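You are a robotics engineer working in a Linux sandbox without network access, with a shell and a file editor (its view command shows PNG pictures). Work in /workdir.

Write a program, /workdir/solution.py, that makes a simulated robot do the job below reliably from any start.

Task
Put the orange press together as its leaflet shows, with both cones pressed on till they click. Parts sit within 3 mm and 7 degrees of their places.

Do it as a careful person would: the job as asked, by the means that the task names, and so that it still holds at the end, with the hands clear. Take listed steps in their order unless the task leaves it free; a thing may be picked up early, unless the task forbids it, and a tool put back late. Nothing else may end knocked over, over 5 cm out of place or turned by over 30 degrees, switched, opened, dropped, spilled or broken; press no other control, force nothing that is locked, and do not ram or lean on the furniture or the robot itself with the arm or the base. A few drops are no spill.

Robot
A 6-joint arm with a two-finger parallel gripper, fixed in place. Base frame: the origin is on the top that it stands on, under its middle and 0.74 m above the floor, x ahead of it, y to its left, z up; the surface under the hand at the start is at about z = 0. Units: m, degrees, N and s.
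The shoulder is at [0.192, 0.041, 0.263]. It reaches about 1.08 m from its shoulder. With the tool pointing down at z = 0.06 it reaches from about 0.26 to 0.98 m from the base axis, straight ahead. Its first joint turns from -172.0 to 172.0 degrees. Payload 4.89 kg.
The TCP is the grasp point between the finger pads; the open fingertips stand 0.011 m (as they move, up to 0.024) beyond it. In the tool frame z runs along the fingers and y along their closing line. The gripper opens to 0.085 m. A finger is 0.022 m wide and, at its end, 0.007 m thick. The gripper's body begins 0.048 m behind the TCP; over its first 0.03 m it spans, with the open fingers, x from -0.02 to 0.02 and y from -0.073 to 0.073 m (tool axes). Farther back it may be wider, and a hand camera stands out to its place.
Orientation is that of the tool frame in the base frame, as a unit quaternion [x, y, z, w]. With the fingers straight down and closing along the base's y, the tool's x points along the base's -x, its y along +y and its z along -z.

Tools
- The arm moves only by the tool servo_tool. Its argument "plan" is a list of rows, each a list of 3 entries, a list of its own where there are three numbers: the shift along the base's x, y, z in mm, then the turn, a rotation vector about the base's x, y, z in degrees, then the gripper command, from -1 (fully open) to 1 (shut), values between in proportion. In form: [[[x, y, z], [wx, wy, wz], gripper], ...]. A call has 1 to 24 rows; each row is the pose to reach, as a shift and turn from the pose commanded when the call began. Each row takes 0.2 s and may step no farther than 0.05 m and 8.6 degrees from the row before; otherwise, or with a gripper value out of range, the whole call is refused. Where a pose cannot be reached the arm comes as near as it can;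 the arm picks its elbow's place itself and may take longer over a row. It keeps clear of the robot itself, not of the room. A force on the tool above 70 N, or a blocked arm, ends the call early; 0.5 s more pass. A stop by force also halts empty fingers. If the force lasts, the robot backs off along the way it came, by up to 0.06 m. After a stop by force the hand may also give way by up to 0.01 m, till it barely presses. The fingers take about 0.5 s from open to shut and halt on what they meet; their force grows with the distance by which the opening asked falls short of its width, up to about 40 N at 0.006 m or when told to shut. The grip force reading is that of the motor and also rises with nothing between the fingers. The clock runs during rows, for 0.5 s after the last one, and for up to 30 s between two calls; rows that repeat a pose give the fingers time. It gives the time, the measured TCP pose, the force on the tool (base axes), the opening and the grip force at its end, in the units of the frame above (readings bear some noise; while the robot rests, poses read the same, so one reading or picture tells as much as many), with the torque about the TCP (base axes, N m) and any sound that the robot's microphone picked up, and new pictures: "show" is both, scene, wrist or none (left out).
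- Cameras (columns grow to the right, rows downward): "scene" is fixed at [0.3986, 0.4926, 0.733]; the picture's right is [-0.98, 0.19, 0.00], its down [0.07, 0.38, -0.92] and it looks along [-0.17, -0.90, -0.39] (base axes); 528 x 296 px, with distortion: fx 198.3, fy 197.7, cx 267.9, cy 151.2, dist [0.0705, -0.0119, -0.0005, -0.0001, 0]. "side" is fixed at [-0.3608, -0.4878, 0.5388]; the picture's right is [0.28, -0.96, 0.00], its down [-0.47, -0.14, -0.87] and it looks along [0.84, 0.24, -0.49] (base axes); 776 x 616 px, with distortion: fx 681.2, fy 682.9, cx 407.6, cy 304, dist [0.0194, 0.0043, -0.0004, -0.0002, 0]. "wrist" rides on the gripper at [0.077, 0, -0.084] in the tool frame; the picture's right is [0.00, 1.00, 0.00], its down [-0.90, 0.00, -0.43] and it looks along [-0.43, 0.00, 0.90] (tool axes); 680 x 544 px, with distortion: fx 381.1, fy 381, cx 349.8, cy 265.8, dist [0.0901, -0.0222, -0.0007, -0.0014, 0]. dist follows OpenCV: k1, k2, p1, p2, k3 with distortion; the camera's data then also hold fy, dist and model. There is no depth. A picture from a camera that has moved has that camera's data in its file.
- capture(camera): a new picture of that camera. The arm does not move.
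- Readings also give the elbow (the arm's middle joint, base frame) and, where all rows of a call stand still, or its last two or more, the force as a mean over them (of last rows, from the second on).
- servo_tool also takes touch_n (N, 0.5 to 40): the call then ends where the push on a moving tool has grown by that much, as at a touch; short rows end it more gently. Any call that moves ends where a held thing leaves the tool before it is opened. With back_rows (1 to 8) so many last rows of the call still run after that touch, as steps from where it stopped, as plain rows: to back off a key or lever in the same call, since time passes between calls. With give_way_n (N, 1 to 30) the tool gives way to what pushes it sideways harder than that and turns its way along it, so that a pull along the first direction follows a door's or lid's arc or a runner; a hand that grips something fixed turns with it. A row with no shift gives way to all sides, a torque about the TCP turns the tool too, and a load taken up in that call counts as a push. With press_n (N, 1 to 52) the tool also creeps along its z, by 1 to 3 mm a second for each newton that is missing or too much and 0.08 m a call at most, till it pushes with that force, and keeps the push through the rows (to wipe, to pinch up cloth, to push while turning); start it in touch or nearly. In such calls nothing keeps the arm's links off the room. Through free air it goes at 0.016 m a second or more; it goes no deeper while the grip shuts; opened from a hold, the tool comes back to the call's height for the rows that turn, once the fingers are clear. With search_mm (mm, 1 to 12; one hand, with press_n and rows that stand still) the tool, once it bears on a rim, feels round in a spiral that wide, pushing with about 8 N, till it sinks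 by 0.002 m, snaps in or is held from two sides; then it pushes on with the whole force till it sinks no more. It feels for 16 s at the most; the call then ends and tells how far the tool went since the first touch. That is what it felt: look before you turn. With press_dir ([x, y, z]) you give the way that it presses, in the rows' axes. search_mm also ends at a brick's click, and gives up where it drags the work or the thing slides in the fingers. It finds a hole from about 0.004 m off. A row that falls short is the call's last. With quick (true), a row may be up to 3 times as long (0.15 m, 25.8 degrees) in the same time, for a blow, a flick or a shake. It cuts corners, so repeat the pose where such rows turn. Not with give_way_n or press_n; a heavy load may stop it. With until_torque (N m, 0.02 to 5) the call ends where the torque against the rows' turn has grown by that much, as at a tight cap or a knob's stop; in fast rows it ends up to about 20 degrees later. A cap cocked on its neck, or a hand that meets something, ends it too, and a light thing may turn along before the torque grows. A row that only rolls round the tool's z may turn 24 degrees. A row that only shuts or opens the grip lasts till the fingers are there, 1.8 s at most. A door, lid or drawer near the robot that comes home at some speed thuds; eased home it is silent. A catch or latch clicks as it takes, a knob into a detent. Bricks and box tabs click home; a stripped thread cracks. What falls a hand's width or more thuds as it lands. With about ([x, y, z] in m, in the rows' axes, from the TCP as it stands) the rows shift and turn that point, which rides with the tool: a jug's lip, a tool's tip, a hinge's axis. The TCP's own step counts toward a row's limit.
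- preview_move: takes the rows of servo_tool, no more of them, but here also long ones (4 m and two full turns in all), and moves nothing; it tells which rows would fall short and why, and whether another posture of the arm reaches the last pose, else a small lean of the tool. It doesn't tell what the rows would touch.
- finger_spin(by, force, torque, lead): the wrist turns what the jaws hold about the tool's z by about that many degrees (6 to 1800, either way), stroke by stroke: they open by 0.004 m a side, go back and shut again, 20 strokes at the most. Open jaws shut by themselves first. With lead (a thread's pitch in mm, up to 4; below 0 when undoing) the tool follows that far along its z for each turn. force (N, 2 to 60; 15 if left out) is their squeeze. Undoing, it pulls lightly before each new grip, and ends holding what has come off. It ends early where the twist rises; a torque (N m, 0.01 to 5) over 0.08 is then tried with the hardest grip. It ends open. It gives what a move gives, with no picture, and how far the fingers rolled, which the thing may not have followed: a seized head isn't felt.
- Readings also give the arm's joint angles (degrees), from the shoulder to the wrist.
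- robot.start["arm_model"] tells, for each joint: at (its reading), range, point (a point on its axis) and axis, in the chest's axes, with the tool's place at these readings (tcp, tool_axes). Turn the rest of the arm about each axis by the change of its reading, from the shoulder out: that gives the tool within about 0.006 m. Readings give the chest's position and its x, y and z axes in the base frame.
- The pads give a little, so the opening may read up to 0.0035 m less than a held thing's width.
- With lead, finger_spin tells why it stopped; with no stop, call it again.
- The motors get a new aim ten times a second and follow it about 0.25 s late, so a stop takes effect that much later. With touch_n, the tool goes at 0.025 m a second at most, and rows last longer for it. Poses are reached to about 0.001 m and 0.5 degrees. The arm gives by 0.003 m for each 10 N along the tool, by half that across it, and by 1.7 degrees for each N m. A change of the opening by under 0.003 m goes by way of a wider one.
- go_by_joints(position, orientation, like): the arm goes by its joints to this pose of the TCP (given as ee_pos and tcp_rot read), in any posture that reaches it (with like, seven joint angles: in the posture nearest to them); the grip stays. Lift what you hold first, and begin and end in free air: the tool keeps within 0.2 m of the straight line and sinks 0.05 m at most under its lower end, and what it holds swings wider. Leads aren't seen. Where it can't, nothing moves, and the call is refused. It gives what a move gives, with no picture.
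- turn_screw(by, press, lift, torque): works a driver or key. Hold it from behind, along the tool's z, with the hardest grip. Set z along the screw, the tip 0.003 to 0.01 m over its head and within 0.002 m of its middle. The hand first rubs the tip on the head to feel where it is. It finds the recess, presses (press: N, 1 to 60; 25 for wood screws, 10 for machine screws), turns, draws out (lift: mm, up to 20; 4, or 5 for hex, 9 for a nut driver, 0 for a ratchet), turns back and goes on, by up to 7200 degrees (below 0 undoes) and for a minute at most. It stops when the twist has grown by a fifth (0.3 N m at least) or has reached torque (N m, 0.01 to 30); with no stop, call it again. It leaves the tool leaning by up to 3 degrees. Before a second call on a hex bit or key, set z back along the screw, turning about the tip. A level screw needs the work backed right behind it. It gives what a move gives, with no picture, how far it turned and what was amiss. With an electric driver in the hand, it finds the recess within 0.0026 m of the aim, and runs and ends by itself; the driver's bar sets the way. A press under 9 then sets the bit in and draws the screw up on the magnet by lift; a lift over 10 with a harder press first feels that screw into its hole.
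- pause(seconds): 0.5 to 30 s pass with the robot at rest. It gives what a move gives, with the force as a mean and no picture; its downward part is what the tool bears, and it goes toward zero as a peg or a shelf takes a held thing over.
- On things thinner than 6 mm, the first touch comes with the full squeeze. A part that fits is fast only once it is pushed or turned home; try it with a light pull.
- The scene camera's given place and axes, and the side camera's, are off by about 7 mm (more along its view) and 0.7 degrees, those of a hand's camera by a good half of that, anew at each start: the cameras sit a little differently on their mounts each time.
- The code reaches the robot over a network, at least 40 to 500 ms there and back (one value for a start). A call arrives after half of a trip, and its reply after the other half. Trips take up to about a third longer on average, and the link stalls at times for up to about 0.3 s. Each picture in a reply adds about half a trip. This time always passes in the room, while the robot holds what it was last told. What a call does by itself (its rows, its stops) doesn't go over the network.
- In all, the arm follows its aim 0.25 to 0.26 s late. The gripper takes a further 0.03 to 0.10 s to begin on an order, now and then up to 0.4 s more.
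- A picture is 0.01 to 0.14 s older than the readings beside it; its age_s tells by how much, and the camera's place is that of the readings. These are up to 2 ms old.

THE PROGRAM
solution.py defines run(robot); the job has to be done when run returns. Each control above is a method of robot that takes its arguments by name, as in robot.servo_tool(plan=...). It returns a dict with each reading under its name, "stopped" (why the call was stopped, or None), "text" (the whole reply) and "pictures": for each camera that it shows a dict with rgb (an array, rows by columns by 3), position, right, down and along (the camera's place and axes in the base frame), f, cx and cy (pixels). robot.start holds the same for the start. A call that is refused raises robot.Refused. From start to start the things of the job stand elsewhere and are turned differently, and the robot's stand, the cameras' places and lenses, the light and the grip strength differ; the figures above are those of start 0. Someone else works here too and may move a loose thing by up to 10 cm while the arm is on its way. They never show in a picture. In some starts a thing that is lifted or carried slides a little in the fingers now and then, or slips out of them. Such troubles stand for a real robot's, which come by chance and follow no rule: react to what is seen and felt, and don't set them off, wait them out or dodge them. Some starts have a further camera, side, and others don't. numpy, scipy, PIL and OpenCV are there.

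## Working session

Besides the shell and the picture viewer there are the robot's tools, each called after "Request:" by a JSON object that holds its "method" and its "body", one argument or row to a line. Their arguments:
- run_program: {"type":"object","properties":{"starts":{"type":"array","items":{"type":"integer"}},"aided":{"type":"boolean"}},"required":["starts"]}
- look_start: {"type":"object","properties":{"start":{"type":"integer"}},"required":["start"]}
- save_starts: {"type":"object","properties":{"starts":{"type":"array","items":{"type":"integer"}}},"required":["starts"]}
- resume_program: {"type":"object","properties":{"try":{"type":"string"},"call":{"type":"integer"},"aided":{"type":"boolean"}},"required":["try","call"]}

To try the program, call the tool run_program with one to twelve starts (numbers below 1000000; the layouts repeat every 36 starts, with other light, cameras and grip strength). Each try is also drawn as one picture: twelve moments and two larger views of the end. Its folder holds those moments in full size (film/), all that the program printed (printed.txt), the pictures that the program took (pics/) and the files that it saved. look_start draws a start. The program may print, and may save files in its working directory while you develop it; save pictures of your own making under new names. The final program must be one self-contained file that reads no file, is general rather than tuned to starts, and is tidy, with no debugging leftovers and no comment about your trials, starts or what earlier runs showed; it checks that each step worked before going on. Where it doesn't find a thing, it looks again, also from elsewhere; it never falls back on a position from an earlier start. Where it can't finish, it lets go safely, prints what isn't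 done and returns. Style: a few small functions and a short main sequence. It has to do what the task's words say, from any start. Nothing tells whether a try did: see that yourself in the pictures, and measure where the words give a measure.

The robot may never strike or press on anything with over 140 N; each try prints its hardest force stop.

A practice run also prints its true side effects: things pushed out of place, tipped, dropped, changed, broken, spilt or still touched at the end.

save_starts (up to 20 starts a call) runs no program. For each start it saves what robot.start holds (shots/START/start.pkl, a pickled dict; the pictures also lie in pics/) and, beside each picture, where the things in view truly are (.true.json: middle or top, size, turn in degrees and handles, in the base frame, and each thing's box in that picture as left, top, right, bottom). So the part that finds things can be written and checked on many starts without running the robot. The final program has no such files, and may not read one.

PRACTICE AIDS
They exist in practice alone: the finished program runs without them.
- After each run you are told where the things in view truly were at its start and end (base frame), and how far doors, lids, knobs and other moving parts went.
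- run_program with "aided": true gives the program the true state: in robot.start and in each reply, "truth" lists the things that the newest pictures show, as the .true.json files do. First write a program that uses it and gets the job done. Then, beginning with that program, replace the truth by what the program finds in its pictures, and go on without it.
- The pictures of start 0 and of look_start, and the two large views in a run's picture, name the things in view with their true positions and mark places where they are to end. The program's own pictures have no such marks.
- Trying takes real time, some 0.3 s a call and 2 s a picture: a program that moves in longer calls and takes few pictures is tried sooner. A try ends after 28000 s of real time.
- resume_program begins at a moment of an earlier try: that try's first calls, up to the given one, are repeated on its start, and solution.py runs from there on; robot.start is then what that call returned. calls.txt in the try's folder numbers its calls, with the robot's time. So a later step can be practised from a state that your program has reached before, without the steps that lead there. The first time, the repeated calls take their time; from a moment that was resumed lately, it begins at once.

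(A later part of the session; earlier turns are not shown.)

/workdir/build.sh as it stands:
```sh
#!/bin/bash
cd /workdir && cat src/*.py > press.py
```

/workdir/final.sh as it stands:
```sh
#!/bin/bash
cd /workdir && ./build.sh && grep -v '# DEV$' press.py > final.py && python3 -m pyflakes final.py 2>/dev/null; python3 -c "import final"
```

Request:
{"method": "run_program", "body": {
  "starts": [72,73,77,101,103,104]
}}

```text
start 72: the program ran to its end; ended at 744 s after 358 calls; force stops 0; side effects: none; picture: runs/025_start72/film.png
truly, at the start (base frame, m): press motor middle [0.53, -0.334, 0.04], turned 180.0 degrees; juice jug middle [0.752, -0.166, 0.042], turned 76.0 degrees; drive spindle middle [0.375, -0.249, 0.056], turned 180.0 degrees; pulp disc middle [0.873, -0.407, 0.019], turned -179.0 degrees; strainer basket middle [0.337, -0.455, 0.027], turned 155.0 degrees; pulp sweeper middle [0.701, -0.375, 0.021], turned 68.0 degrees; dust cover middle [0.195, -0.264, 0.053], turned 180.0 degrees; small cone middle [0.122, -0.504, 0.025], turned 80.0 degrees; large cone middle [1.056, -0.326, 0.026], turned -35.0 degrees
truly, at the end (base frame, m): press motor middle [0.53, -0.334, 0.04], turned -180.0 degrees; juice jug middle [0.512, -0.334, 0.104], turned -180.0 degrees; drive spindle middle [0.53, -0.334, 0.116], turned -180.0 degrees; pulp disc middle [0.531, -0.334, 0.123], turned -180.0 degrees; strainer basket middle [0.53, -0.334, 0.136], turned -174.0 degrees; pulp sweeper middle [0.53, -0.334, 0.137], turned 90.0 degrees; dust cover middle [0.529, -0.334, 0.188], turned -150.0 degrees; small cone middle [0.53, -0.334, 0.171], turned -151.0 degrees; large cone middle [0.53, -0.334, 0.179], turned -35.0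 degrees; parts board middle [0.275, -0.334, 0.016], turned 180.0 degrees

start 73: the program ran to its end; ended at 579 s after 329 calls; force stops 0; side effects: none; picture: runs/025_start73/film.png
truly, at the start (base frame, m): press motor middle [0.536, -0.343, 0.04], turned 172.0 degrees; juice jug middle [0.772, -0.152, 0.042], turned -179.0 degrees; drive spindle middle [0.365, -0.267, 0.056], turned -179.0 degrees; pulp disc middle [0.925, -0.369, 0.019], turned -40.0 degrees; strainer basket middle [0.345, -0.533, 0.024], turned -84.0 degrees; pulp sweeper middle [0.737, -0.387, 0.021], turned 165.0 degrees; dust cover middle [0.271, -0.269, 0.053], turned 93.0 degrees; small cone middle [0.094, -0.512, 0.025], turned 158.0 degrees; large cone middle [0.931, -0.187, 0.034], turned -8.0 degrees; parts board middle [0.267, -0.353, 0.016], turned -179.0 degrees
truly, at the end (base frame, m): press motor middle [0.536, -0.343, 0.04], turned 172.0 degrees; juice jug middle [0.519, -0.34, 0.104], turned 172.0 degrees; drive spindle middle [0.536, -0.343, 0.116], turned 173.0 degrees; pulp disc middle [0.537, -0.342, 0.123], turned -68.0 degrees; strainer basket middle [0.537, -0.343, 0.136], turned -61.0 degrees; pulp sweeper middle [0.536, -0.344, 0.137], turned 173.0 degrees; dust cover middle [0.537, -0.344, 0.188], turned 115.0 degrees; small cone middle [0.536, -0.343, 0.171], turned 137.0 degrees; large cone middle [0.536, -0.343, 0.179], turned -46.0 degrees; parts board middle [0.267, -0.353, 0.016], turned -179.0 degrees

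start 77: the program ran to its end; ended at 520 s after 274 calls; force stops 0; side effects: none; picture: runs/025_start77/film.png
truly, at the start (base frame, m): press motor middle [0.485, -0.373, 0.04], turned 87.0 degrees; juice jug middle [0.693, -0.168, 0.042], turned 49.0 degrees; drive spindle middle [0.331, -0.271, 0.056], turned 176.0 degrees; pulp disc middle [0.825, -0.414, 0.019], turned -180.0 degrees; strainer basket middle [0.281, -0.51, 0.026], turned -108.0 degrees; pulp sweeper middle [0.66, -0.419, 0.021], turned -160.0 degrees; dust cover middle [0.151, -0.275, 0.053], turned 176.0 degrees; small cone middle [0.268, -0.355, 0.029], turned -149.0 degrees; large cone middle [0.984, -0.338, 0.026], turned 177.0 degrees
truly, at the end (base frame, m): press motor middle [0.485, -0.373, 0.04], turned 87.0 degrees; juice jug middle [0.486, -0.354, 0.104], turned 87.0 degrees; drive spindle middle [0.485, -0.373, 0.116], turned 177.0 degrees; pulp disc middle [0.486, -0.373, 0.123], turned 177.0 degrees; strainer basket middle [0.485, -0.373, 0.136], turned -51.0 degrees; pulp sweeper middle [0.485, -0.373, 0.137], turned 177.0 degrees; dust cover middle [0.486, -0.373, 0.188], turned -156.0 degrees; small cone middle [0.485, -0.373, 0.171], turned -122.0 degrees; large cone middle [0.485, -0.373, 0.179], turned 143.0 degrees; parts board middle [0.226, -0.35, 0.016], turned 176.0 degrees

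start 101: the program ran to its end; ended at 549 s after 290 calls; force stops 0; side effects: none; picture: runs/025_start101/film.png
truly, at the start (base frame, m): press motor middle [0.498, -0.026, 0.04], turned -45.0 degrees; juice jug middle [0.24, -0.044, 0.04], turned -143.0 degrees; drive spindle middle [0.533, -0.226, 0.056], turned -43.0 degrees; pulp disc middle [0.248, 0.331, 0.017], turned 137.0 degrees; strainer basket middle [0.755, -0.01, 0.019], turned -136.0 degrees; pulp sweeper middle [0.43, 0.155, 0.021], turned -28.0 degrees; dust cover middle [0.675, -0.338, 0.053], turned -43.0 degrees; small cone middle [0.834, -0.201, 0.029], turned -96.0 degrees; large cone middle [0.346, 0.246, 0.034], turned 74.0 degrees; orange press leaflet middle [0.498, 0.312, 0.133], turned -48.0 degrees; parts board middle [0.316, 0.153, 0.004], turned -48.0 degrees
truly, at the end (base frame, m): press motor middle [0.498, -0.026, 0.04], turned -45.0 degrees; juice jug middle [0.51, -0.039, 0.104], turned -45.0 degrees; drive spindle middle [0.497, -0.026, 0.116], turned -45.0 degrees; pulp disc middle [0.497, -0.026, 0.123], turned 75.0 degrees; strainer basket middle [0.497, -0.026, 0.137], turned -150.0 degrees; pulp sweeper middle [0.497, -0.025, 0.137], turned -45.0 degrees; dust cover middle [0.497, -0.026, 0.188], turned -28.0 degrees; small cone middle [0.497, -0.026, 0.171], turned -82.0 degrees; large cone middle [0.497, -0.026, 0.179], turned 29.0 degrees; parts board middle [0.316, 0.153, 0.004], turned -48.0 degrees; orange press leaflet middle [0.498, 0.312, 0.133], turned -48.0 degrees

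start 103: the program ran to its end; ended at 555 s after 299 calls; force stops 0; side effects: none; picture: runs/025_start103/film.png
truly, at the start (base frame, m): press motor middle [0.53, -0.334, 0.04], turned 180.0 degrees; juice jug middle [0.73, -0.254, 0.044], turned 178.0 degrees; drive spindle middle [0.36, -0.212, 0.056], turned -177.0 degrees; pulp disc middle [0.925, -0.366, 0.019], turned 171.0 degrees; strainer basket middle [0.293, -0.47, 0.025], turned 85.0 degrees; pulp sweeper middle [0.708, -0.408, 0.021], turned -162.0 degrees; dust cover middle [0.18, -0.295, 0.053], turned 95.0 degrees; small cone middle [0.152, -0.452, 0.029], turned -12.0 degrees; large cone middle [0.92, -0.194, 0.034], turned -176.0 degrees
truly, at the end (base frame, m): press motor middle [0.53, -0.334, 0.04], turned -180.0 degrees; juice jug middle [0.511, -0.334, 0.104], turned 180.0 degrees; drive spindle middle [0.53, -0.334, 0.116], turned 180.0 degrees; pulp disc middle [0.53, -0.335, 0.123], turned 150.0 degrees; strainer basket middle [0.53, -0.334, 0.136], turned 116.0 degrees; pulp sweeper middle [0.53, -0.334, 0.137], turned 180.0 degrees; dust cover middle [0.53, -0.334, 0.188], turned 125.0 degrees; small cone middle [0.53, -0.334, 0.171], turned 18.0 degrees; large cone middle [0.53, -0.334, 0.179], turned 155.0 degrees; parts board middle [0.264, -0.302, 0.016], turned -177.0 degrees

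start 104: the program ran to its end; ended at 644 s after 289 calls; force stops 0; side effects: none; picture: runs/025_start104/film.png
truly, at the start (base frame, m): press motor middle [0.53, -0.334, 0.04], turned 180.0 degrees; juice jug middle [0.702, -0.218, 0.044], turned 91.0 degrees; drive spindle middle [0.371, -0.295, 0.056], turned 177.0 degrees; pulp disc middle [0.916, -0.382, 0.019], turned -30.0 degrees; strainer basket middle [0.421, -0.517, 0.026], turned 171.0 degrees; pulp sweeper middle [0.76, -0.396, 0.021], turned 18.0 degrees; dust cover middle [0.19, -0.3, 0.053], turned 177.0 degrees; small cone middle [0.183, -0.474, 0.029], turned 145.0 degrees; large cone middle [0.948, -0.209, 0.032], turned 94.0 degrees; parts board middle [0.266, -0.374, 0.016], turned 177.0 degrees
truly, at the end (base frame, m): press motor middle [0.53, -0.334, 0.04], turned 180.0 degrees; juice jug middle [0.512, -0.334, 0.104], turned 180.0 degrees; drive spindle middle [0.53, -0.334, 0.116], turned 180.0 degrees; pulp disc middle [0.529, -0.334, 0.123], turned -30.0 degrees; strainer basket middle [0.53, -0.334, 0.136], turned 171.0 degrees; pulp sweeper middle [0.529, -0.335, 0.137], turned 0.0 degrees; dust cover middle [0.53, -0.333, 0.188], turned -154.0 degrees; small cone middle [0.53, -0.334, 0.171], turned 174.0 degrees; large cone middle [0.53, -0.334, 0.179], turned 35.0 degrees; parts board middle [0.266, -0.374, 0.016], turned 177.0 degrees
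```

```bash
cd /workdir && ls && wc -l src/*.py final.py && cat faults.json && python3 sm.py runs/025* | head -60
```

```text
__pycache__
a.png
both.sh
brief.py
build.sh
chaos.py
data
dev.py
devrun.py
dims.py
droprun.py
dv.py
ev.sh
faults.json
final.py
final.sh
fits.pkl
geo.py
hough.py
i0.pkl
i1.pkl
i2.pkl
lib0.py
o1.txt
o2.txt
old
p0.png
pics
press.py
runs
sheet.py
shots
show.sh
slips.py
sm.py
solution.py
src
st.py
start0
t.py
t1.py
t10.py
t2.py
t3.py
t4.py
t5.py
t6.py
t7.py
t8.py
t9.py
tab.py
tab.txt
tl.py
tr.py
    77 src/a_head.py
   235 src/b_arm.py
    99 src/c_shape.py
    52 src/d_parts.py
   119 src/e_view.py
    68 src/f_fit.py
   144 src/g_find.py
   106 src/h_grasp.py
   345 src/i_job.py
  1225 final.py
  2470 total
{}
025_start101 real 741 cpu 78 worst 1.3/1.1 ['spind:slid4/13q0.28'] lowq ['spind0.34']
025_start103 real 785 cpu 79 worst 1.4/0.9 ['small:slid1/7q0.47', 'cover:slid4/1q0.3'] lowq []
025_start104 real 823 cpu 76 worst 1.3/1.1 [] lowq []
025_start72 real 941 cpu 94 worst 1.2/0.4 ['small:the small cone has moved.', 'small:the fingers are empty.', 'small:slid2/7q0.48', 'cover:slid4/1q0.29'] lowq ['small0.0', 'small0.0']
025_start73 real 785 cpu 89 worst 1.1/0.9 ['small:the small cone has moved.', 'small:slid2/5q0.56'] lowq ['small0.0']
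025_start77 real 702 cpu 78 worst 1.2/0.7 ['small:slid2/8q0.53', 'cover:slid1/8q0.45'] lowq []
```

```bash
cd /workdir && ./final.sh && sed -n 1,420p final.py
```

```text
"""Puts the orange press together, guided by the wrist camera.

Lengths are in mm and angles in degrees. A pose is a 4 x 4 matrix. A part's own frame has its origin
in the middle of its underside and z along its axis.
"""
from contextlib import suppress
from dataclasses import dataclass, replace
from functools import cached_property, partial, reduce
from itertools import chain, combinations_with_replacement, islice, product
from operator import add

import cv2
import numpy as np
from scipy.spatial import ConvexHull
from scipy.spatial.transform import Rotation


class Failed(Exception):
    """A step did not work; it may be tried again."""


class Stuck(Exception):
    """The job cannot go on."""


# ---------------------------------------------------------------- poses

def pose(at=(0, 0, 0), turn=(0, 0, 0)):
    """Pose(s) from a position and a rotation vector."""
    at, turn = np.broadcast_arrays(np.asarray(at, float), np.asarray(turn, float))
    out = np.zeros(at.shape[:-1] + (4, 4))
    out[..., :3, :3] = Rotation.from_rotvec(turn.reshape(-1, 3), degrees=True).as_matrix().reshape(at.shape + (3,))
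    out[..., :3, 3], out[..., 3, 3] = at, 1
    return out


def spin(angle):
    return pose(turn=np.multiply.outer(angle, (0, 0, 1)))


def shifted(frame, by):
    return pose(by) @ frame


def rotvec(frame):
    return Rotation.from_matrix(frame[..., :3, :3]).as_rotvec(degrees=True)


def apply(frame, points):
    return points @ np.swapaxes(frame[..., :3, :3], -1, -2) + frame[..., None, :3, 3]


def norm(vectors):
    return np.linalg.norm(vectors, axis=-1)


def unit(vectors):
    return vectors / np.maximum(norm(vectors), 1e-9)[..., None]


def bearing(vectors):
    return np.degrees(np.arctan2(vectors[..., 1], vectors[..., 0]))


def wrap(angle, period=360):
    return (angle + period / 2) % period - period / 2


def tilt(frame):
    return np.degrees(np.arccos(np.clip(frame[..., 2, 2], -1, 1)))


def lies(frame):
    return tilt(frame) > 45


inv = np.linalg.inv


# ---------------------------------------------------------------- the arm's reach and the room it needs

SHOULDER = np.array([60., 0, 263])
UP = np.array([0., 0, 1])
DOWN = pose(turn=(0, 180, 0))
CAMERA_AT = np.array([77., 0, -84])
CAMERA_PITCH = 25.5
ARM_RADIUS = 60
OPEN, EMPTY = 85., 1.5      # the widest opening, and one that holds nothing


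def pointing(heading, lean, at=(0, 0, 0)):
    """A tool pose whose camera faces along heading, with the fingers leaning that way from straight down."""
    return pose(at) @ spin(heading) @ pose(turn=np.multiply.outer(lean, (0, -1, 0))) @ DOWN


def azimuth(point):
    return bearing(point - SHOULDER)


def fingertip(width):
    """How far the fingertips stand beyond the TCP at this opening."""
    return min(24., np.sqrt(57 ** 2 - (width / 2 - 5.4) ** 2) - 32.3)


def posture(tools):
    """For tool poses: points along the forearm and wrist, the shoulder-to-wrist span, the last joint's angle,
    and how nearly the hand lines up with the wrist's axis."""
    along = tools[..., :3, 2]
    wrist = tools[..., :3, 3] - 242 * along
    first = np.radians(azimuth(wrist)) - np.arcsin(np.clip(133 / norm((wrist - SHOULDER)[..., :2]), 0, 1))
    out = np.stack([np.cos(first), np.sin(first), 0 * first], -1)
    left = np.cross(UP, out)
    link = unit(np.cross(along, left))
    knee = wrist - 100 * link
    reach = knee - 133 * left - SHOULDER
    span = norm(reach)
    rise = np.arctan2(reach[..., 2], (reach * out).sum(-1))
    rise = rise + np.arccos(np.clip((425 ** 2 + span ** 2 - 392 ** 2) / (850 * span), -1, 1))
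    elbow = 425 * (np.cos(rise)[..., None] * out + np.sin(rise)[..., None] * UP)
    forearm = [SHOULDER + elbow + (reach - elbow) * k for k in np.linspace(0, 1, 9)]
    roll = np.degrees(np.arctan2((tools[..., :3, 1] * link).sum(-1), -(tools[..., :3, 0] * link).sum(-1)))
    return np.stack(forearm + [knee - 65 * left, knee, wrist], -2), span, -roll, np.abs((along * left).sum(-1))


def reachable(tools):
    points, span, roll, lined_up = posture(tools)
    return (span > 180) & (span < 808) & (np.abs(roll) < 170) & (lined_up < 0.8) & (points[..., -4:, 2].max(-1) < 595)


def hand_balls(width):
    """Balls (x, y, z, radius) that cover the hand, in the tool frame."""
    tip, side = fingertip(width), width / 2
    finger = [(x, side + 3.5, tip - back, 3.5) for x in (-7.5, 0, 7.5) for back in (3.5, 12)]
    finger += [(x, side + 6, tip - 26, 6) for x in (-5, 5)] + [(0, side + 10, tip - 44, 14), (0, side / 2 + 32, -60, 20)]
    body = [(0, 0, -80, 40), (0, 0, -130, 42), (0, 0, -185, 42), (78, 0, -95, 27), (-45, 0, -110, 25)]
    return np.array(finger + [(x, -y, z, r) for x, y, z, r in finger] + body)


def gaps(centres, radii, posts):
    """The least gap between balls and the robot's stand or upright cylinders (x, y, radius, top)."""
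    beyond = np.stack([centres[..., 0] - 158, np.abs(centres[..., 1]) - 225, centres[..., 2] - 95], -1)
    gap = norm(np.maximum(beyond, 0))
    for x, y, radius, top in posts:
        beyond = np.stack([norm(centres[..., :2] - (x, y)) - radius, centres[..., 2] - top], -1)
        gap = np.minimum(gap, norm(np.maximum(beyond, 0)) + np.minimum(beyond.max(-1), 0))
    return (gap - radii).min(-1)


def fence(points, margin=110, radius=1e6):
    """Huge posts that enclose the points and the robot, with a margin."""
    corners = np.vstack([np.array(points)[:, :2], 300 * spin(np.arange(0, 360, 45))[:, :2, 0]])
    return [(x * (margin + radius - offset), y * (margin + radius - offset), radius, 1000)
            for x, y, offset in ConvexHull(corners).equations]


def clearance(tools, balls, posts):
    """The least gap that the arm and these balls on the tool keep at the tool poses."""
    centres, arm = apply(tools, balls[:, :3]), posture(tools)[0]
    bulky = balls[:, 3] > 10
    table = np.minimum((centres[..., 2] - balls[:, 3])[..., bulky].min(-1), arm[..., 2].min(-1) - ARM_RADIUS) - 8
    trunk = gaps(centres, balls[:, 3], list(posts) + [(*SHOULDER[:2], 85, 340)])
    return np.minimum(np.minimum(table, trunk), gaps(arm, ARM_RADIUS, posts))


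def to_polar(tool):
    """Azimuth, radius, height, yaw from the radial direction, and the lean in radial axes."""
    angle = azimuth(tool[:3, 3])
    local = spin(-angle) @ tool
    axis = np.cross(-UP, local[:3, 2])
    lean = unit(axis) * np.degrees(np.arctan2(norm(axis), -local[2, 2]))
    roll = posture(tool)[2]
    yaw = roll + wrap(bearing(-(pose(turn=-lean) @ local)[:3, 0]) - roll)
    return np.array([angle, norm((tool[:3, 3] - SHOULDER)[:2]), tool[2, 3], yaw, *lean[:2]])


def from_polar(polar):
    angle, radius, height, yaw, lean_x, lean_y = np.moveaxis(polar, -1, 0)
    out = pose(np.stack([radius, 0 * radius, height], -1), np.stack([lean_x, lean_y, 0 * yaw], -1))
    return pose(SHOULDER * (1, 1, 0)) @ spin(angle) @ out @ spin(yaw) @ DOWN


def raised(polar, height):
    """The polar pose lifted to this height, and drawn in or out as far as the arm needs for that."""
    options = np.tile(polar, (41, 1))
    options[:, 2] = max(polar[2], height)
    options[:, 1] += np.arange(41) * (-6 if polar[1] > 500 else 6)
    return options[np.argmax(reachable(from_polar(options)))]


def route(start, goal, height, stride):
    """Tool poses, a row apart, that lead up to the height, around the base and down to the goal."""
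    a, b = to_polar(start), to_polar(goal)
    corners = [a, raised(a, height), raised(b, height), b]
    path = []
    for p, q in zip(corners, corners[1:]):
        fine = from_polar(np.linspace(p, q, 21))
        steps = inv(fine[:-1]) @ fine[1:]
        rows = int(np.ceil(20 * max(norm(steps[:, :3, 3]).max() / stride, norm(rotvec(steps)).max() / 7.5) - 1e-3))
        path += list(np.linspace(p, q, rows + 1)[1:])
    return from_polar(np.array(path or [b]))


def safest_route(start, goal, balls, posts, stride):
    """The lowest route that keeps well clear of everything."""
    def cost(height):
        path = route(start, goal, height, 10)
        tight = np.clip(30 - clearance(path, balls, posts), 0, None)
        return (tight ** 2).sum() + 300 * (~reachable(path)).sum() + 0.2 * len(path)

    return route(start, goal, min(range(0, 346, 15), key=cost), stride)


def ranked(tools, costs):
    """Up to a dozen of the tool poses, the cheapest first, without their closest neighbours in cost."""
    return tools[np.argsort(costs)[:36:3]]


def viewpoints(target, heading, posts, incline=35, distance=200):
    """Free tool poses from which the camera sees the target, those most like the wished-for one first."""
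    wish = np.array([azimuth(target) + heading, incline, distance])
    change = np.array(list(product(range(-90, 91, 15), range(-30, 31, 10), (0, 40, 80, 130))), float)
    head, incl, dist = (wish + change).T
    tools = pointing(head, incl + 8 - CAMERA_PITCH)
    eyes = target - dist[:, None] * pointing(head, incl)[:, :3, 2]
    tools[:, :3, 3] = eyes - tools[:, :3, :3] @ CAMERA_AT
    others = [p for p in posts if norm(target[:2] - p[:2]) > 25]
    sight = gaps(target + np.linspace(0.15, 1, 12)[:, None] * (eyes - target)[:, None], 0, others)
    cost = np.abs(change) @ (0.5, 1, 0.25) + 2 * np.clip(25 - sight, 0, 40) + 0.5 * np.clip(240 - posture(tools)[1], 0, None)
    cost += 10 * np.clip(30 - clearance(tools, hand_balls(OPEN), posts), 0, None)
    return ranked(tools[reachable(tools)], cost[reachable(tools)])


# ---------------------------------------------------------------- moving

class Arm:
    def __init__(self, robot):
        self.robot, self.reply = robot, robot.start
        self.opening, self.heard = OPEN, ''

    @property
    def tool(self):
        turn = Rotation.from_quat(self.reply['tcp_rot']).as_rotvec(degrees=True)
        return pose(1000 * np.array(self.reply['ee_pos']), turn)

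    @property
    def width(self):
        return 1000 * self.reply['width']

    def rows(self, path):
        now, grip = self.tool, float(np.clip(1 - 2 * self.opening / OPEN, -1, 1))
        return [[(p[:3, 3] - now[:3, 3]).round(3).tolist(), rotvec(p @ inv(now)).round(3).tolist(), grip] for p in path]

    def call(self, control, **arguments):
        try:
            return control(**arguments)
        except self.robot.Refused as refusal:
            raise Failed(f'a move was refused: {refusal}') from None

    def can_follow(self, path):
        some = np.unique(np.linspace(0, len(path) - 1, 24).round().astype(int))
        return 'would fall short' not in self.call(self.robot.preview_move, plan=self.rows(np.array(path)[some]))['text']

    def follow(self, path, **options):
        """Runs through the poses; returns why it stopped early, if it did."""
        for first in range(0, len(path), 20):
            piece = path[first:first + 20]
            self.reply = self.call(self.robot.servo_tool, plan=self.rows(piece), **options)
            self.heard += str(self.reply.get('heard') or '')
            miss = inv(self.tool) @ piece[-1]
            if self.opening == 0 and self.width < EMPTY:
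                raise Failed('the fingers are empty')
            if self.reply['stopped']:
                return self.reply['stopped']
            if 'press_n' not in options and (norm(miss[:3, 3]) > 9 or norm(rotvec(miss)) > 3):
                return 'out of reach'
        return None

    def move(self, path):
        stopped = self.follow(path)
        if stopped:
            raise Failed(f'the arm stopped on its way: {stopped}')

    def straight(self, goal, stride=20.):
        """Poses that lead the TCP straight to the goal."""
        now = self.tool
        shift, turn = goal[:3, 3] - now[:3, 3], rotvec(goal @ inv(now))
        count = int(max(norm(shift) / stride, norm(turn) / 5)) + 1
        share = np.arange(1, count + 1)[:, None] / count
        return pose(now[:3, 3] + share * shift, share * turn) @ pose(turn=rotvec(now))

    def feel(self, goal, stride, force):
        """Goes straight to the goal unless something is touched first; returns whether it was."""
        return self.follow(self.straight(goal, stride), touch_n=force) is not None

    def wriggle(self):
        """Feels around, pressing lightly downward, until what the hand holds sinks in."""
        self.follow([self.tool] * 2, press_n=8, search_mm=5, press_dir=[0, 0, -1])

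    def settle(self, goal):
        """Goes to a pose nearby and corrects what is left over."""
        for _ in range(4):
            self.move(self.straight(goal))
            if norm((self.tool - goal)[:2, 3]) < 0.35:
                break

    def grip(self, opening):
        self.opening = opening
        self.follow([self.tool])

    def picture(self):
        self.follow([self.tool] * 2, show='wrist')
        return self.reply['pictures']['wrist']


# ---------------------------------------------------------------- shapes

SMOOTH, CREASE, GLASS = range(3)


class Shape:
    """Edge samples (point, tangent, the normals of the two faces), their kinds, and the solids that hide them."""

    def __init__(self, edges, kinds, sections=(), boxes=()):
        self.edges, self.kinds, self.sections, self.boxes = edges, kinds, list(sections), list(boxes)

    def __add__(self, other):
        return Shape(np.vstack([self.edges, other.edges]), np.r_[self.kinds, other.kinds],
                     self.sections + other.sections, self.boxes + other.boxes)

    def moved(self, frame):
        edges = self.edges @ frame[:3, :3].T
        edges[:, 0] += frame[:3, 3]
        return Shape(edges, self.kinds, [s + (0, frame[2, 3]) for s in self.sections],
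                     [(frame @ centre, half) for centre, half in self.boxes])

    def ring_of(self, count):
        return reduce(add, [self.moved(spin(360 * k / count)) for k in range(count)])

    @cached_property
    def section(self):
        cut = np.zeros((1000, 320), np.uint8)
        for outline in self.sections:
            cv2.fillPoly(cut, [np.round(4 * outline).astype(np.int32)], 1)
        return cv2.erode(np.pad(cut[1:-1], ((1, 1), (0, 0))), np.ones((5, 5), np.uint8))

    def hides(self, points, eye):
        rays = unit(eye - points)
        steps = np.arange(1.5, 170, 1.3, dtype=np.float32)
        x, y, z = points.T[..., None].astype(np.float32) + rays.T[..., None].astype(np.float32) * steps
        hit = cv2.remap(self.section, 4 * np.sqrt(x * x + y * y), 4 * z, cv2.INTER_NEAREST).any(1)
        for centre, half in self.boxes:
            start, way = apply(inv(centre), points), rays @ centre[:3, :3] + 1e-9
            a, b = (half - 0.3 - start) / way, (0.3 - half - start) / way
            hit |= np.maximum(np.minimum(a, b).max(1), 0) < np.maximum(a, b).min(1)
        return hit

    def outline(self, eye):
        """The edges seen from the eye: points, outward normals of their sight planes, weights, and which are glass."""
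        rays = eye - self.edges[:, 0]
        one, two = np.einsum('nk,nfk->fn', rays, self.edges[:, 2:])
        keep = (one * two < 0) | (self.kinds == GLASS) | ((self.kinds == CREASE) & (one > 0))
        (points, tangents, *faces), kinds, rays = self.edges[keep].transpose(1, 0, 2), self.kinds[keep], unit(rays[keep])
        across = np.cross(tangents, rays)
        outward = np.cross(rays, np.cross(sum(faces), rays))
        normals = np.where((kinds == SMOOTH)[:, None], outward, across * np.sign((across * outward).sum(1) + 1e-9)[:, None])
        weights = np.where((one * two < 0)[keep], 1, 0.4) * norm(across)
        seen = ~self.hides(points, eye)
        return points[seen], unit(normals[seen]), weights[seen], kinds[seen] == GLASS


def lathe(*profile, glass=False):
    """A body of revolution from its (radius, height) corners, listed up the outside."""
    corners = np.array(profile, float)
    ways = unit(np.diff(corners, axis=0))
    faces = np.c_[ways[:, 1], 0 * ways[:, 0], -ways[:, 0]]
    edges, kinds = [], []

    def sweep(samples, count, kind):
        turns = spin(np.arange(count) * 360 / count)[:, :3, :3]
        edges.append(np.einsum('aij,snj->sani', turns, np.array(samples, float)).reshape(-1, 4, 3))
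        kinds.append(np.full(len(edges[-1]), kind))

    for (r, z), before, after in zip(corners[1:], faces, faces[1:]):
        kind = SMOOTH if before @ after > 0.935 else GLASS if glass else CREASE
        sweep([[(r, 0, z), (0, 1, 0), before, after]], int(np.clip(2.5 * r, 16, 90)), kind)
    for a, b, way, face in zip(corners, corners[1:], ways, faces):
        if abs(way[1]) > 0.05:
            count = int(norm(b - a) / 2.5) + 1
            sides = [spin(angle)[:3, :3] @ face for angle in (-3, 3)]
            sweep([[(r, 0, z), (way[0], 0, way[1]), *sides] for r, z in np.linspace(a, b, 2 * count + 1)[1::2]], 60, SMOOTH)
    return Shape(np.vstack(edges), np.concatenate(kinds), [] if glass else [corners])


def bar(x0, x1, half_width, z0, z1):
    """A box along x."""
    centre, half = np.array([x0 + x1, 0, z0 + z1]) / 2, np.array([x1 - x0, 2 * half_width, z1 - z0]) / 2
    edges = []
    for axis, s, t in product(range(3), (-1, 1), (-1, 1)):
        along, one, two = np.roll(np.eye(3), -axis, 0) * [[1], [s], [t]]
        for k in np.linspace(-1, 1, 2 * round(half[axis] / 1.25) + 1)[1::2]:
            edges.append([centre + half * (k * along + one + two), along, one, two])
    return Shape(np.array(edges), np.full(len(edges), CREASE), boxes=[(pose(centre), half)] * int(z1 > z0))


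def pipe(radius, *path):
    """A round bar through (x, z) points."""
    pieces = []
    for a, b in zip(np.array(path, float), np.array(path[1:], float)):
        straight = lathe((radius, 0), (radius, norm(b - a)), glass=True)
        pieces.append(straight.moved(pose((a[0], 0, a[1]), (0, 90 - bearing(b - a), 0))))
    return reduce(add, pieces)


# ---------------------------------------------------------------- the parts

@dataclass(eq=False)
class Part:
    name: str
    radius: float
    height: float
```

```bash
cd /workdir && sed -n 420,800p final.py
```

```text
    height: float
    seat: float         # height of its underside in the finished press
    period: float       # the turn after which it looks the same; 0 if it is round
    patch: tuple        # a colour, the radii of a ring that has it and of one that hasn't, and their height
    shape: Shape
    bulk: tuple = ()    # cylinders (x, radius, top) that hold it, where one would be too coarse
    topple: float = 0   # the tilt at which it lies when it has fallen over
    rights: float = 0   # a tilt from which it falls back on its foot


MOTOR = Part('motor', 71, 80, 0, 360, ('dark', 35, 72, 80),
             lathe((0, 0), (70.8, 0), (70.8, 17), (66.3, 67.8), (56.2, 67.8), (56.2, 80), (0, 80))
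             + lathe((0, 5.7), (70.9, 5.7), (70.9, 13.9), (0, 13.9), glass=True)
             + bar(-7.5, 7.5, 7.5, 80, 80) + bar(55, 65.7, 8.8, 67.8, 73.5))
JUG = Part('jug', 72, 72, 68, 360, ('pale', 40, 0, 16),
           lathe((58, 0), (64.2, 0), (64.8, 16.2), (18.1, 16.2), (18.1, 44.2), (13.6, 44.2), (13.6, 66), (10.3, 66), (10.3, 0))
           + lathe((64.8, 16.2), (71.1, 72), (67.2, 72), (61.4, 16.2), (50, 16.2), glass=True)
           + pipe(5.5, (68, 63), (90.5, 63), (99, 57), (99, 34), (90.5, 24.7), (66, 24.7)),
           bulk=((0, 72, 72), (88, 18, 69)))
SPINDLE = Part('spindle', 9, 96, 68, 90, ('dark', 2, 28, 60),
               lathe((0, 12), (8.3, 12), (8.3, 67.5), (4.4, 67.5), (4.4, 93), (3, 96), (0, 96)) + bar(-5.5, 5.5, 5.5, 67.5, 80),
               topple=90)
DISC = Part('pulp disc', 58, 21, 112, 30, ('green', 17, 0, 15),
            lathe((53.1, 0), (58.3, 0), (58.3, 3), (53.1, 3), (53.1, 0))
            + lathe((18.6, 0), (18.6, 20.8), (14.1, 20.8), (14.1, 0)) + bar(17, 54, 4.5, 0, 3).ring_of(12))
BASKET = Part('basket', 74, 39, 117, 0, ('orange', 66, 0, 27),
              lathe((55, 0), (59, 0), (64, 23.2), (73.9, 23.2), (73.9, 38.2), (69.8, 38.2), (69.8, 26.5), (62.7, 26.5),
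                    (55.5, 3.2), (55, 3.2)) + lathe((27, 3.2), (19.8, 3.2), (19.8, 0), (27, 0)))
SWEEPER = Part('sweeper', 52, 26, 124, 90, ('dark', 8, 60, 20),
               lathe((0, 12.3), (14, 12.3), (14, 26.3), (0, 26.3)) + bar(-6, 6, 6, 26.3, 26.3)
               + (bar(13, 30, 2.4, 11.3, 16.4) + bar(24.2, 52.2, 2, 0, 15.1)).ring_of(4))
SMALL = Part('small cone', 29, 41, 151, 0, ('yellow', 14, 0, 14),
             lathe((0, 0), (29.2, 0), (29.2, 2.3), (21.1, 2.3), (21.1, 14.6), (17.3, 24), (11.9, 32), (6.6, 38), (3, 40.8), (0, 41.5)),
             topple=119, rights=25)
LARGE = Part('large cone', 29, 51, 154, 0, ('white', 14, 42, 22),
             lathe((0, 0), (29.2, 0), (29.2, 13.7), (25.8, 22), (20.1, 33), (12.4, 43), (7.4, 48.2), (3, 50.4), (0, 51))
             + lathe((21.5, 5), (21.5, 0), (29, 0)),
             topple=117, rights=20)
COVER = Part('cover', 69, 89, 144, 0, ('orange', 4, 28, 80),
             lathe((0, 69), (12.4, 69), (12.4, 86.4), (10.9, 89), (0, 89))
             + lathe((60, 0), (68.8, 0), (68.8, 39.8), (47, 68.1), (13, 68.1), glass=True),
             bulk=((0, 69, 52), (0, 58, 69), (0, 13, 89)))
PARTS = [JUG, SPINDLE, DISC, BASKET, SWEEPER, SMALL, LARGE, COVER]
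CONES = [SMALL, LARGE]


# ---------------------------------------------------------------- pictures

def sample(image, pixels):
    flat = pixels.reshape(-1, 2).astype(np.float32)
    padded = np.pad(flat, ((0, -len(flat) % 512), (0, 0))).reshape(-1, 512, 2)
    values = cv2.remap(image, padded, None, cv2.INTER_LINEAR)
    return values.reshape((-1,) + image.shape[2:])[:len(flat)].reshape(pixels.shape[:-1] + image.shape[2:])


def blur(image, sigma):
    return cv2.GaussianBlur(image, (0, 0), sigma)


class View:
    """An undistorted wrist picture. lens is the camera's error: shift (3), turn (3) and focal length in per cent."""

    def __init__(self, picture, tool, width, lens):
        self.tool, self.lens, self.fields = tool, lens, {}
        axes = Rotation.from_matrix(np.array([picture['right'], picture['down'], picture['along']]).T)
        self.mount = pose(1000 * np.array(picture['position']), axes.as_rotvec(degrees=True))
        self.focal = np.array([picture['f'], picture.get('fy', picture['f'])])
        self.centre = np.array([picture['cx'], picture['cy']])
        matrix = np.vstack([np.c_[np.diag(self.focal), self.centre], UP])
        rgb = np.asarray(picture['rgb'], np.float32)
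        maps = cv2.initUndistortRectifyMap(matrix, np.array(picture['dist'], float), None, matrix, rgb.shape[1::-1], cv2.CV_32F)
        rgb = cv2.remap(rgb, *maps, cv2.INTER_CUBIC, borderMode=cv2.BORDER_REPLICATE)
        self.free = cv2.remap(np.ones(rgb.shape[:2], np.float32), *maps, cv2.INTER_NEAREST)
        self.mask_hand(width)
        self.free = cv2.erode(self.free, np.ones((7, 7), np.uint8), borderValue=0)
        grey = np.median(rgb[::4, ::4][self.free[::4, ::4] > 0], axis=0) + 1
        self.image = blur(np.maximum(rgb, 0) / grey + 0.12, 0.7)

    def mask_hand(self, width):
        tip, side = fingertip(width), width / 2
        blocks = [[(side, tip), (side + 7.5, tip), (side + 8, tip - 20), (side, tip - 38), (side + 14, tip - 38)],
                  [(side - 3, tip - 38), (side + 17, tip - 38), (72, -55), (5, -55)], [(0, -46), (72, -55), (0, -55)]]
        for (block, half), sign in product(zip(blocks, (11.5, 18, 20)), (-1, 1)):
            corners = np.array([(x, sign * y, z) for y, z in block for x in (-half, half)])
            hull = cv2.convexHull(self.project(apply(self.tool, corners)).astype(np.int32))
            cv2.fillConvexPoly(self.free, hull, 0)

    def camera(self, lens=None):
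        lens = self.lens if lens is None else lens
        return self.mount @ pose(lens[:3], lens[3:6])

    def project(self, points, frame=np.eye(4), lens=None):
        lens = self.lens if lens is None else lens
        seen = apply(inv(self.camera(lens)) @ frame, points)
        return seen[..., :2] / np.maximum(seen[..., 2:], 1) * self.focal * (1 + lens[6] / 100) + self.centre

    def edges(self, shape, frame, blockers=()):
        """The shape's visible edges: points in its frame, normals in the picture, weights, and which are glass."""
        local = inv(frame) @ self.camera()
        points, normals, weights, glass = shape.outline(local[:3, 3])
        keep = sample(self.free, self.project(points, frame)) > 0.99
        for other, place in blockers:
            keep &= ~other.hides(apply(inv(place) @ frame, points), (inv(place) @ self.camera())[:3, 3])
        return points[keep], unit(normals[keep] @ local[:3, :2]), weights[keep], glass[keep]

    def field(self, sigma):
        """Edge directions as doubled-angle vectors, spread over sigma pixels."""
        if 0 not in self.fields:
            dx, dy = (cv2.Sobel(np.log(self.image), -1, *order) / 8 for order in ((1, 0), (0, 1)))
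            tensor = blur(np.dstack([(dx * dx - dy * dy).mean(2), 2 * (dx * dy).mean(2)]), 0.8)
            strength, angle = np.sqrt(norm(tensor)), np.arctan2(tensor[..., 1], tensor[..., 0]) / 2
            ridge = cv2.Canny(*[(strength * 1e4 * f(angle)).astype(np.int16) for f in (np.cos, np.sin)], 40, 60, L2gradient=True)
            self.fields[0] = unit(tensor) * ((ridge > 0) * self.free * strength / (strength + 0.015))[..., None]
        if sigma not in self.fields:
            spread = blur(self.fields[0], sigma) * 2.5 * sigma
            self.fields[sigma] = (spread / np.maximum(norm(spread), 1)[..., None]).astype(np.float32)
        return self.fields[sigma]

    @cached_property
    def colours(self):
        red, green, blue = np.moveaxis(np.log(self.image), -1, 0)
        warm, vivid, light = red - green, green - blue, (red + green + blue) / 3
        plain = (np.abs(warm) < 0.28) & (vivid < 0.55)
        masks = dict(dark=plain & (light < -0.3), pale=plain & (light > -0.4), white=plain & (light > -0.1),
                     green=(warm < -0.25) & (vivid > 0.5), orange=(warm > 0.3) & (vivid > 0.4),
                     yellow=(np.abs(warm - 0.08) < 0.2) & (vivid > 0.7))
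        return {name: mask.astype(np.uint8) for name, mask in masks.items()}

    def patch(self, frames, colour, inner, outer, height):
        """How far a ring on the frames has the colour and differs from a ring around it, and the share in sight."""
        circle = spin(np.arange(0, 360, 45))[:, :3, 0]
        patch, around = (self.project(circle * radius + UP * height, frames) for radius in (inner, outer))
        free = sample(self.free, patch)
        tint = (sample(self.colours[colour], patch) * free).sum(-1) / (free.sum(-1) + 0.01)
        if outer:
            contrast = norm(np.log((sample(self.image, around) + 1e-3) / (np.median(sample(self.image, patch), -2, keepdims=True) + 1e-3)))
            tint = tint * np.clip(1.4 * np.clip(contrast / (0.2 if colour == 'white' else 0.7), 0, 1).mean(-1) - 0.3, 0, 1)
        return tint, free.mean(-1)

    def tinted(self, part, frames):
        """The same for the part's patch. A cone that lies may show only the rim of its hollow foot."""
        tint, sight = self.patch(frames, *part.patch)
        if part in CONES and lies(frames).all():
            tint = np.maximum(tint, self.patch(frames, part.patch[0], 25, part.patch[2], 0)[0])
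        return tint, sight

    def match(self, pixels, normals, sigma):
        """How well edges with these normals lie at these pixels, from -1 to 1."""
        x, y = np.moveaxis(normals, -1, 0)
        values = sample(self.field(sigma), pixels)
        return values[..., 0] * (x * x - y * y) + values[..., 1] * 2 * x * y

    def nearest_edges(self, pixels, normals, reach):
        """Offsets along the normals to the best edges within reach, and their strengths."""
        along = np.arange(-reach - 1, reach + 1.1, 0.5)
        line = pixels[:, None] + along[:, None] * normals[:, None]
        profile = sum(sample(self.image, line + k * normals[:, None, ::-1] * (1, -1)) for k in (-1, 0, 1)) / 3
        slope = norm(profile[:, 2:] - profile[:, :-2]) / profile.mean((1, 2))[:, None].clip(0.1)
        a, b, c = slope[:, :-2], slope[:, 1:-1], slope[:, 2:]
        peaks = b * ((b >= a) & (b > c))
        best = np.arange(len(b)), np.argmax(np.sqrt(peaks) * np.exp(-(along[2:-2] / reach) ** 2), 1)
        fine = np.clip((a - c)[best] / np.minimum((a - 2 * b + c)[best], -1e-9), -1, 1)
        return along[2:-2][best[1]] + fine / 4, peaks[best]


# ---------------------------------------------------------------- fitting shapes to pictures

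def nudged(frame, pivot, change):
    return pivot @ pose(change[..., :3], change[..., 3:6]) @ inv(pivot) @ frame


def search(shape, views, frame, pivot, spread, blockers=(), sigmas=(6, 4, 4, 2.5, 2.5, 1.5)):
    """A shrinking random search for the pose at which the shape's edges match best."""
    random = np.random.default_rng(0)
    mean, scatter = np.zeros(6), np.diag(np.square(spread))
    for sigma in sigmas:
        edges = [(view, *view.edges(shape, nudged(frame, pivot, mean), blockers)) for view in views]
        for _ in range(2):
            changes = np.vstack([mean, random.multivariate_normal(mean, scatter, 300)])
            frames, score, total = nudged(frame, pivot, changes), 0, 1
            for view, points, normals, weights, _ in edges:
                some = random.permutation(len(points))[:150]
                if len(some):
                    score = score + view.match(view.project(points[some], frames), normals[some], sigma) @ weights[some]
                    total += weights[some].sum()
            score = score / total - 0.004 * norm(changes / np.maximum(spread, 1e-6)) ** 2
            best = changes[np.argsort(-score)[:25]]
            mean, scatter = best[:12].mean(0), 0.75 * np.cov(best.T) + 0.25 * scatter
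    return nudged(frame, pivot, mean)


def refine(shape, views, frame, pivot, spread, blockers=(), start=None, lens_spread=np.zeros(7), reaches=(4, 3, 2, 2)):
    """Least squares on the edges, tied to frame by spread; with lens_spread it also corrects the views' lens."""
    lens, scale = views[0].lens, np.r_[spread, lens_spread]
    loose = np.flatnonzero(scale)
    first = np.eye(4) if start is None else inv(pivot) @ start @ inv(frame) @ pivot
    values = np.r_[first[:3, 3], rotvec(first), lens]
    for reach in reaches:
        now, pairs = nudged(frame, pivot, values), []
        for view in views:
            points, normals, weights, _ = view.edges(shape, now, blockers)
            if len(points):
                pixels = view.project(points, now)
                offsets, strengths = view.nearest_edges(pixels, normals, reach)
                pairs.append((view, points, normals, pixels + offsets[:, None] * normals, weights * strengths / (strengths + 0.06)))
        if not pairs:
            break

        def misses(v):
            at = nudged(frame, pivot, v)
            return np.concatenate([((view.project(p, at, v[6:]) - q) * n).sum(1) for view, p, n, q, _ in pairs])

        for _ in range(3):
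            miss = misses(values)
            slopes = np.array([misses(values + 0.01 * np.eye(13)[k]) - miss for k in loose]) * 100
            trust = np.concatenate([pair[-1] for pair in pairs]) / (1 + (miss * 4 / reach) ** 2) * 0.5
            tie = scale[loose] ** -2.
            values[loose] -= np.linalg.solve((slopes * trust) @ slopes.T + np.diag(tie), slopes @ (trust * miss) + tie * values[loose])
        lens[:] = values[6:]
    return nudged(frame, pivot, values)


def agreement(shape, views, frame, blockers=()):
    """The share of the shape's visible edges that the pictures show."""
    found, total = 0, 10
    for view in views:
        points, normals, weights, _ = view.edges(shape, frame, blockers)
        if len(points):
            found += np.clip(view.match(view.project(points, frame), normals, 1), 0, None) @ weights
            total += weights.sum()
    return found / total


# ---------------------------------------------------------------- finding the parts

GRID = 5
LIKELY, SURE = 0.27, 0.42       # qualities of fit
STANDING = pose(4 * UP)


def stances(part, highest):
    """The ways in which a part may have come to rest at the origin: upright at some height, or on its side."""
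    upright = [shifted(STANDING, UP * height) for height in np.arange(0, max(highest, 30), 14)]
    lying = pose(turn=(0, part.topple, 0)) @ pose(-UP * part.patch[3])
    lying = shifted(lying, UP * (4 - apply(lying, part.shape.edges[:, 0])[:, 2].min()))
    return upright + [lying] * (part.topple > 0)


def sweep(part, stance, view, places):
    """Per place: how well the part, resting there, matches the view, and how much of it is in sight."""
    eye = view.camera()[:3, 3]
    frames = pose(places) @ spin(bearing(eye - places))
    tint, sight = view.tinted(part, frames @ stance)
    if lies(stance):
        tint = np.maximum(tint, view.tinted(part, frames @ spin(180) @ stance)[0])
    score, rings = np.zeros(len(places)), norm((places - eye)[:, :2]) // 50
    yaws = np.arange(0, 360 if lies(stance) else 90 if part is SWEEPER else 1, 10)
    for ring, turn in product(np.unique(rings[tint * sight > 0.3]), spin(yaws) @ stance):
        here = np.flatnonzero((rings == ring) & (tint * sight > 0.3))
        points, normals, weights, _ = part.shape.outline(apply(inv(turn), np.array([[50 * ring + 25, 0, eye[2]]]))[0])
        some, turned = np.linspace(0, len(points) - 1, 70).astype(int), frames[here] @ turn
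        across = unit(normals[some] @ np.swapaxes(turned[:, :3, :3], 1, 2) @ view.camera()[:3, :2])
        pixels = view.project(points[some], turned)
        seen = sample(view.free, pixels) @ weights[some] + 0.1 * weights[some].sum()
        score[here] = np.maximum(score[here], view.match(pixels, across, 2.5) @ weights[some] / seen * tint[here])
    return score, sight * 500 / np.maximum(norm(places - eye), 300)


def likelihood(part, stance, views, places, allowed):
    """Per place of a grid: how well the views agree that the part rests there."""
    total, weight = np.zeros(allowed.shape), np.full(allowed.shape, 0.4)
    for view in views:
        pixels = view.project(places + apply(stance, UP[None] * part.patch[3]))
        here = allowed & (sample(cv2.dilate(view.free, np.ones((41, 41))), pixels) > 0)
        score, sight = np.zeros((2,) + allowed.shape)
        if here.any():
            score[here], sight[here] = sweep(part, stance, view, places[here])
        total += cv2.dilate(score, np.ones((3, 3))) * sight
        weight += sight
    return blur(total / weight, 0.7)


def guesses(part, views, near, within, taken=(), ways=(STANDING,)):
    """Rough poses of the part, the likeliest first, near one of some points and outside the taken places."""
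    near = np.atleast_2d(near)[:, :2]
    x, y = np.meshgrid(*(np.arange(a - within, b + within + 1, GRID) for a, b in zip(near.min(0), near.max(0))))
    places = np.dstack([x, y, 0 * x])
    inside = (norm(places[..., None, :2] - near).min(-1) < within) & (x > -250)
    free = (gaps(places[..., None, :] + UP * stance[2, 3], 0.6 * part.radius, taken) > 0 for stance in ways)
    scores = np.array([likelihood(part, stance, views, places, inside & allowed) for stance, allowed in zip(ways, free)])
    for _ in range(3 if len(ways) == 1 else 6):
        way, *cell = np.unravel_index(np.argmax(scores), scores.shape)
        if scores.max() > 0.08:
            place = places[tuple(cell)]
            scores[way, norm(places - place) < 30] = 0
            yield best_of(part, views, pose(place) @ spin(np.arange(0, 360 if lies(ways[way]) else 1, 6)) @ ways[way])


def middle(part, frame):
    return frame @ pose(UP * part.height / 2)


def best_of(part, views, frames, blockers=()):
    """The frame at which the part's edges match best."""
    scores = np.zeros(len(frames))
    for view, (k, frame) in product(views, enumerate(frames)):
        points, normals, weights, _ = view.edges(part.shape, frame, blockers)
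        if len(points):
            scores[k] += view.match(view.project(points, frame), normals, 2.5) @ weights
    return frames[np.argmax(scores)]


def best_yaw(part, views, frame, blockers=()):
    return best_of(part, views, frame @ spin(np.arange(0, part.period or 1, 6 if part.period > 30 else 3)), blockers)


def quality(part, views, frame, blockers=()):
    tints = np.array([view.tinted(part, frame) for view in views])
    colour = 1.25 * tints.prod(1).sum() / max(tints[:, 1].sum(), 0.9)
    return agreement(part.shape, views, frame, blockers) * min(1, colour)


def play(part):
    """How far off a rough pose of the part may be, along and about its own axes."""
    lean = 0 if part.name == MOTOR.name else 2 if part is SPINDLE else 5
    return np.array([6, 6, 4, lean, lean, 6 * (part.period > 0)])


def locate(part, views, frame, spread, blockers=()):
    """The part's pose, starting from a frame that is off by about spread, and how well it fits the views."""
    pivot = middle(part, frame)
    views = sorted(views, key=lambda v: norm((v.camera() - pivot)[:3, 3]) / (v.tinted(part, frame)[1] + 0.01))[:3]
    views = [v for v in views if v.tinted(part, frame)[1] > 0.3] or views[:1]
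    if part.period in (30, 90):
        frame = best_yaw(part, views, frame, blockers)
    rough = best_yaw(part, views, search(part.shape, views, frame, pivot, spread, blockers), blockers)
    start = search(part.shape, views, rough, middle(part, rough), spread / 2, blockers, sigmas=(2.5, 2.5, 1.5))
    frame = refine(part.shape, views, rough, middle(part, rough), spread, blockers, start)
    return frame, quality(part, views, frame, blockers)


def spots(part, views, rough_poses, blockers=(), slack=1., least=LIKELY):
    """Poses, fitted from the rough ones, that the views bear out: sure ones at once, then the rest, the best first."""
    likely = []
    for rough in rough_poses:
        frame, fit = locate(part, views, rough, slack * play(part), blockers)
        if fit > SURE:
            yield frame
        elif fit > least:
            likely.append((fit, frame))
    yield from (frame for _, frame in sorted(likely, key=lambda pair: -pair[0]))


def calibrate(press, views, frame):
    """Corrects the views' lens so that they agree on the press, which stands on the table; returns its pose."""
    fits = [locate(press, [view], frame, 1.3 * play(press)) for view in views]
    weights = np.repeat([fit ** 2 for _, fit in fits], 3)
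    terms = np.vstack([np.c_[np.eye(3, 2), -view.mount[:3, :3]] for view in views])
    x, y, *shift = np.linalg.lstsq(terms * weights[:, None], np.ravel([seen[:3, 3] for seen, _ in fits]) * weights, rcond=None)[0]
    views[0].lens[:3] += shift
    frame = shifted(frame, (x, y, 0) - frame[:3, 3])
    for reaches in ((8, 6, 4, 3), (4, 3, 2, 2)):
        frame = refine(press.shape, views, best_yaw(press, views, frame), pose(frame[:3, 3]), (8, 8, 0, 0, 0, 5),
                       lens_spread=(4, 4, 10, 0.5, 0.5, 0.5, 0.3), reaches=reaches)
    return frame


def post(part, frame):
    """Upright cylinders (x, y, radius, top) that hold the part."""
    lean, posts = np.radians(tilt(frame)), []
    for offset, radius, height in part.bulk or [(0, part.radius, part.height)]:
        x, y, z = apply(frame, np.array([[offset, 0, height / 2]]))[0]
        posts.append((x, y, radius + height / 2 * np.sin(lean), z + height / 2 * abs(np.cos(lean)) + radius * np.sin(lean)))
    return posts


# ---------------------------------------------------------------- grasps

@dataclass
class Grip:
    part: Part
```

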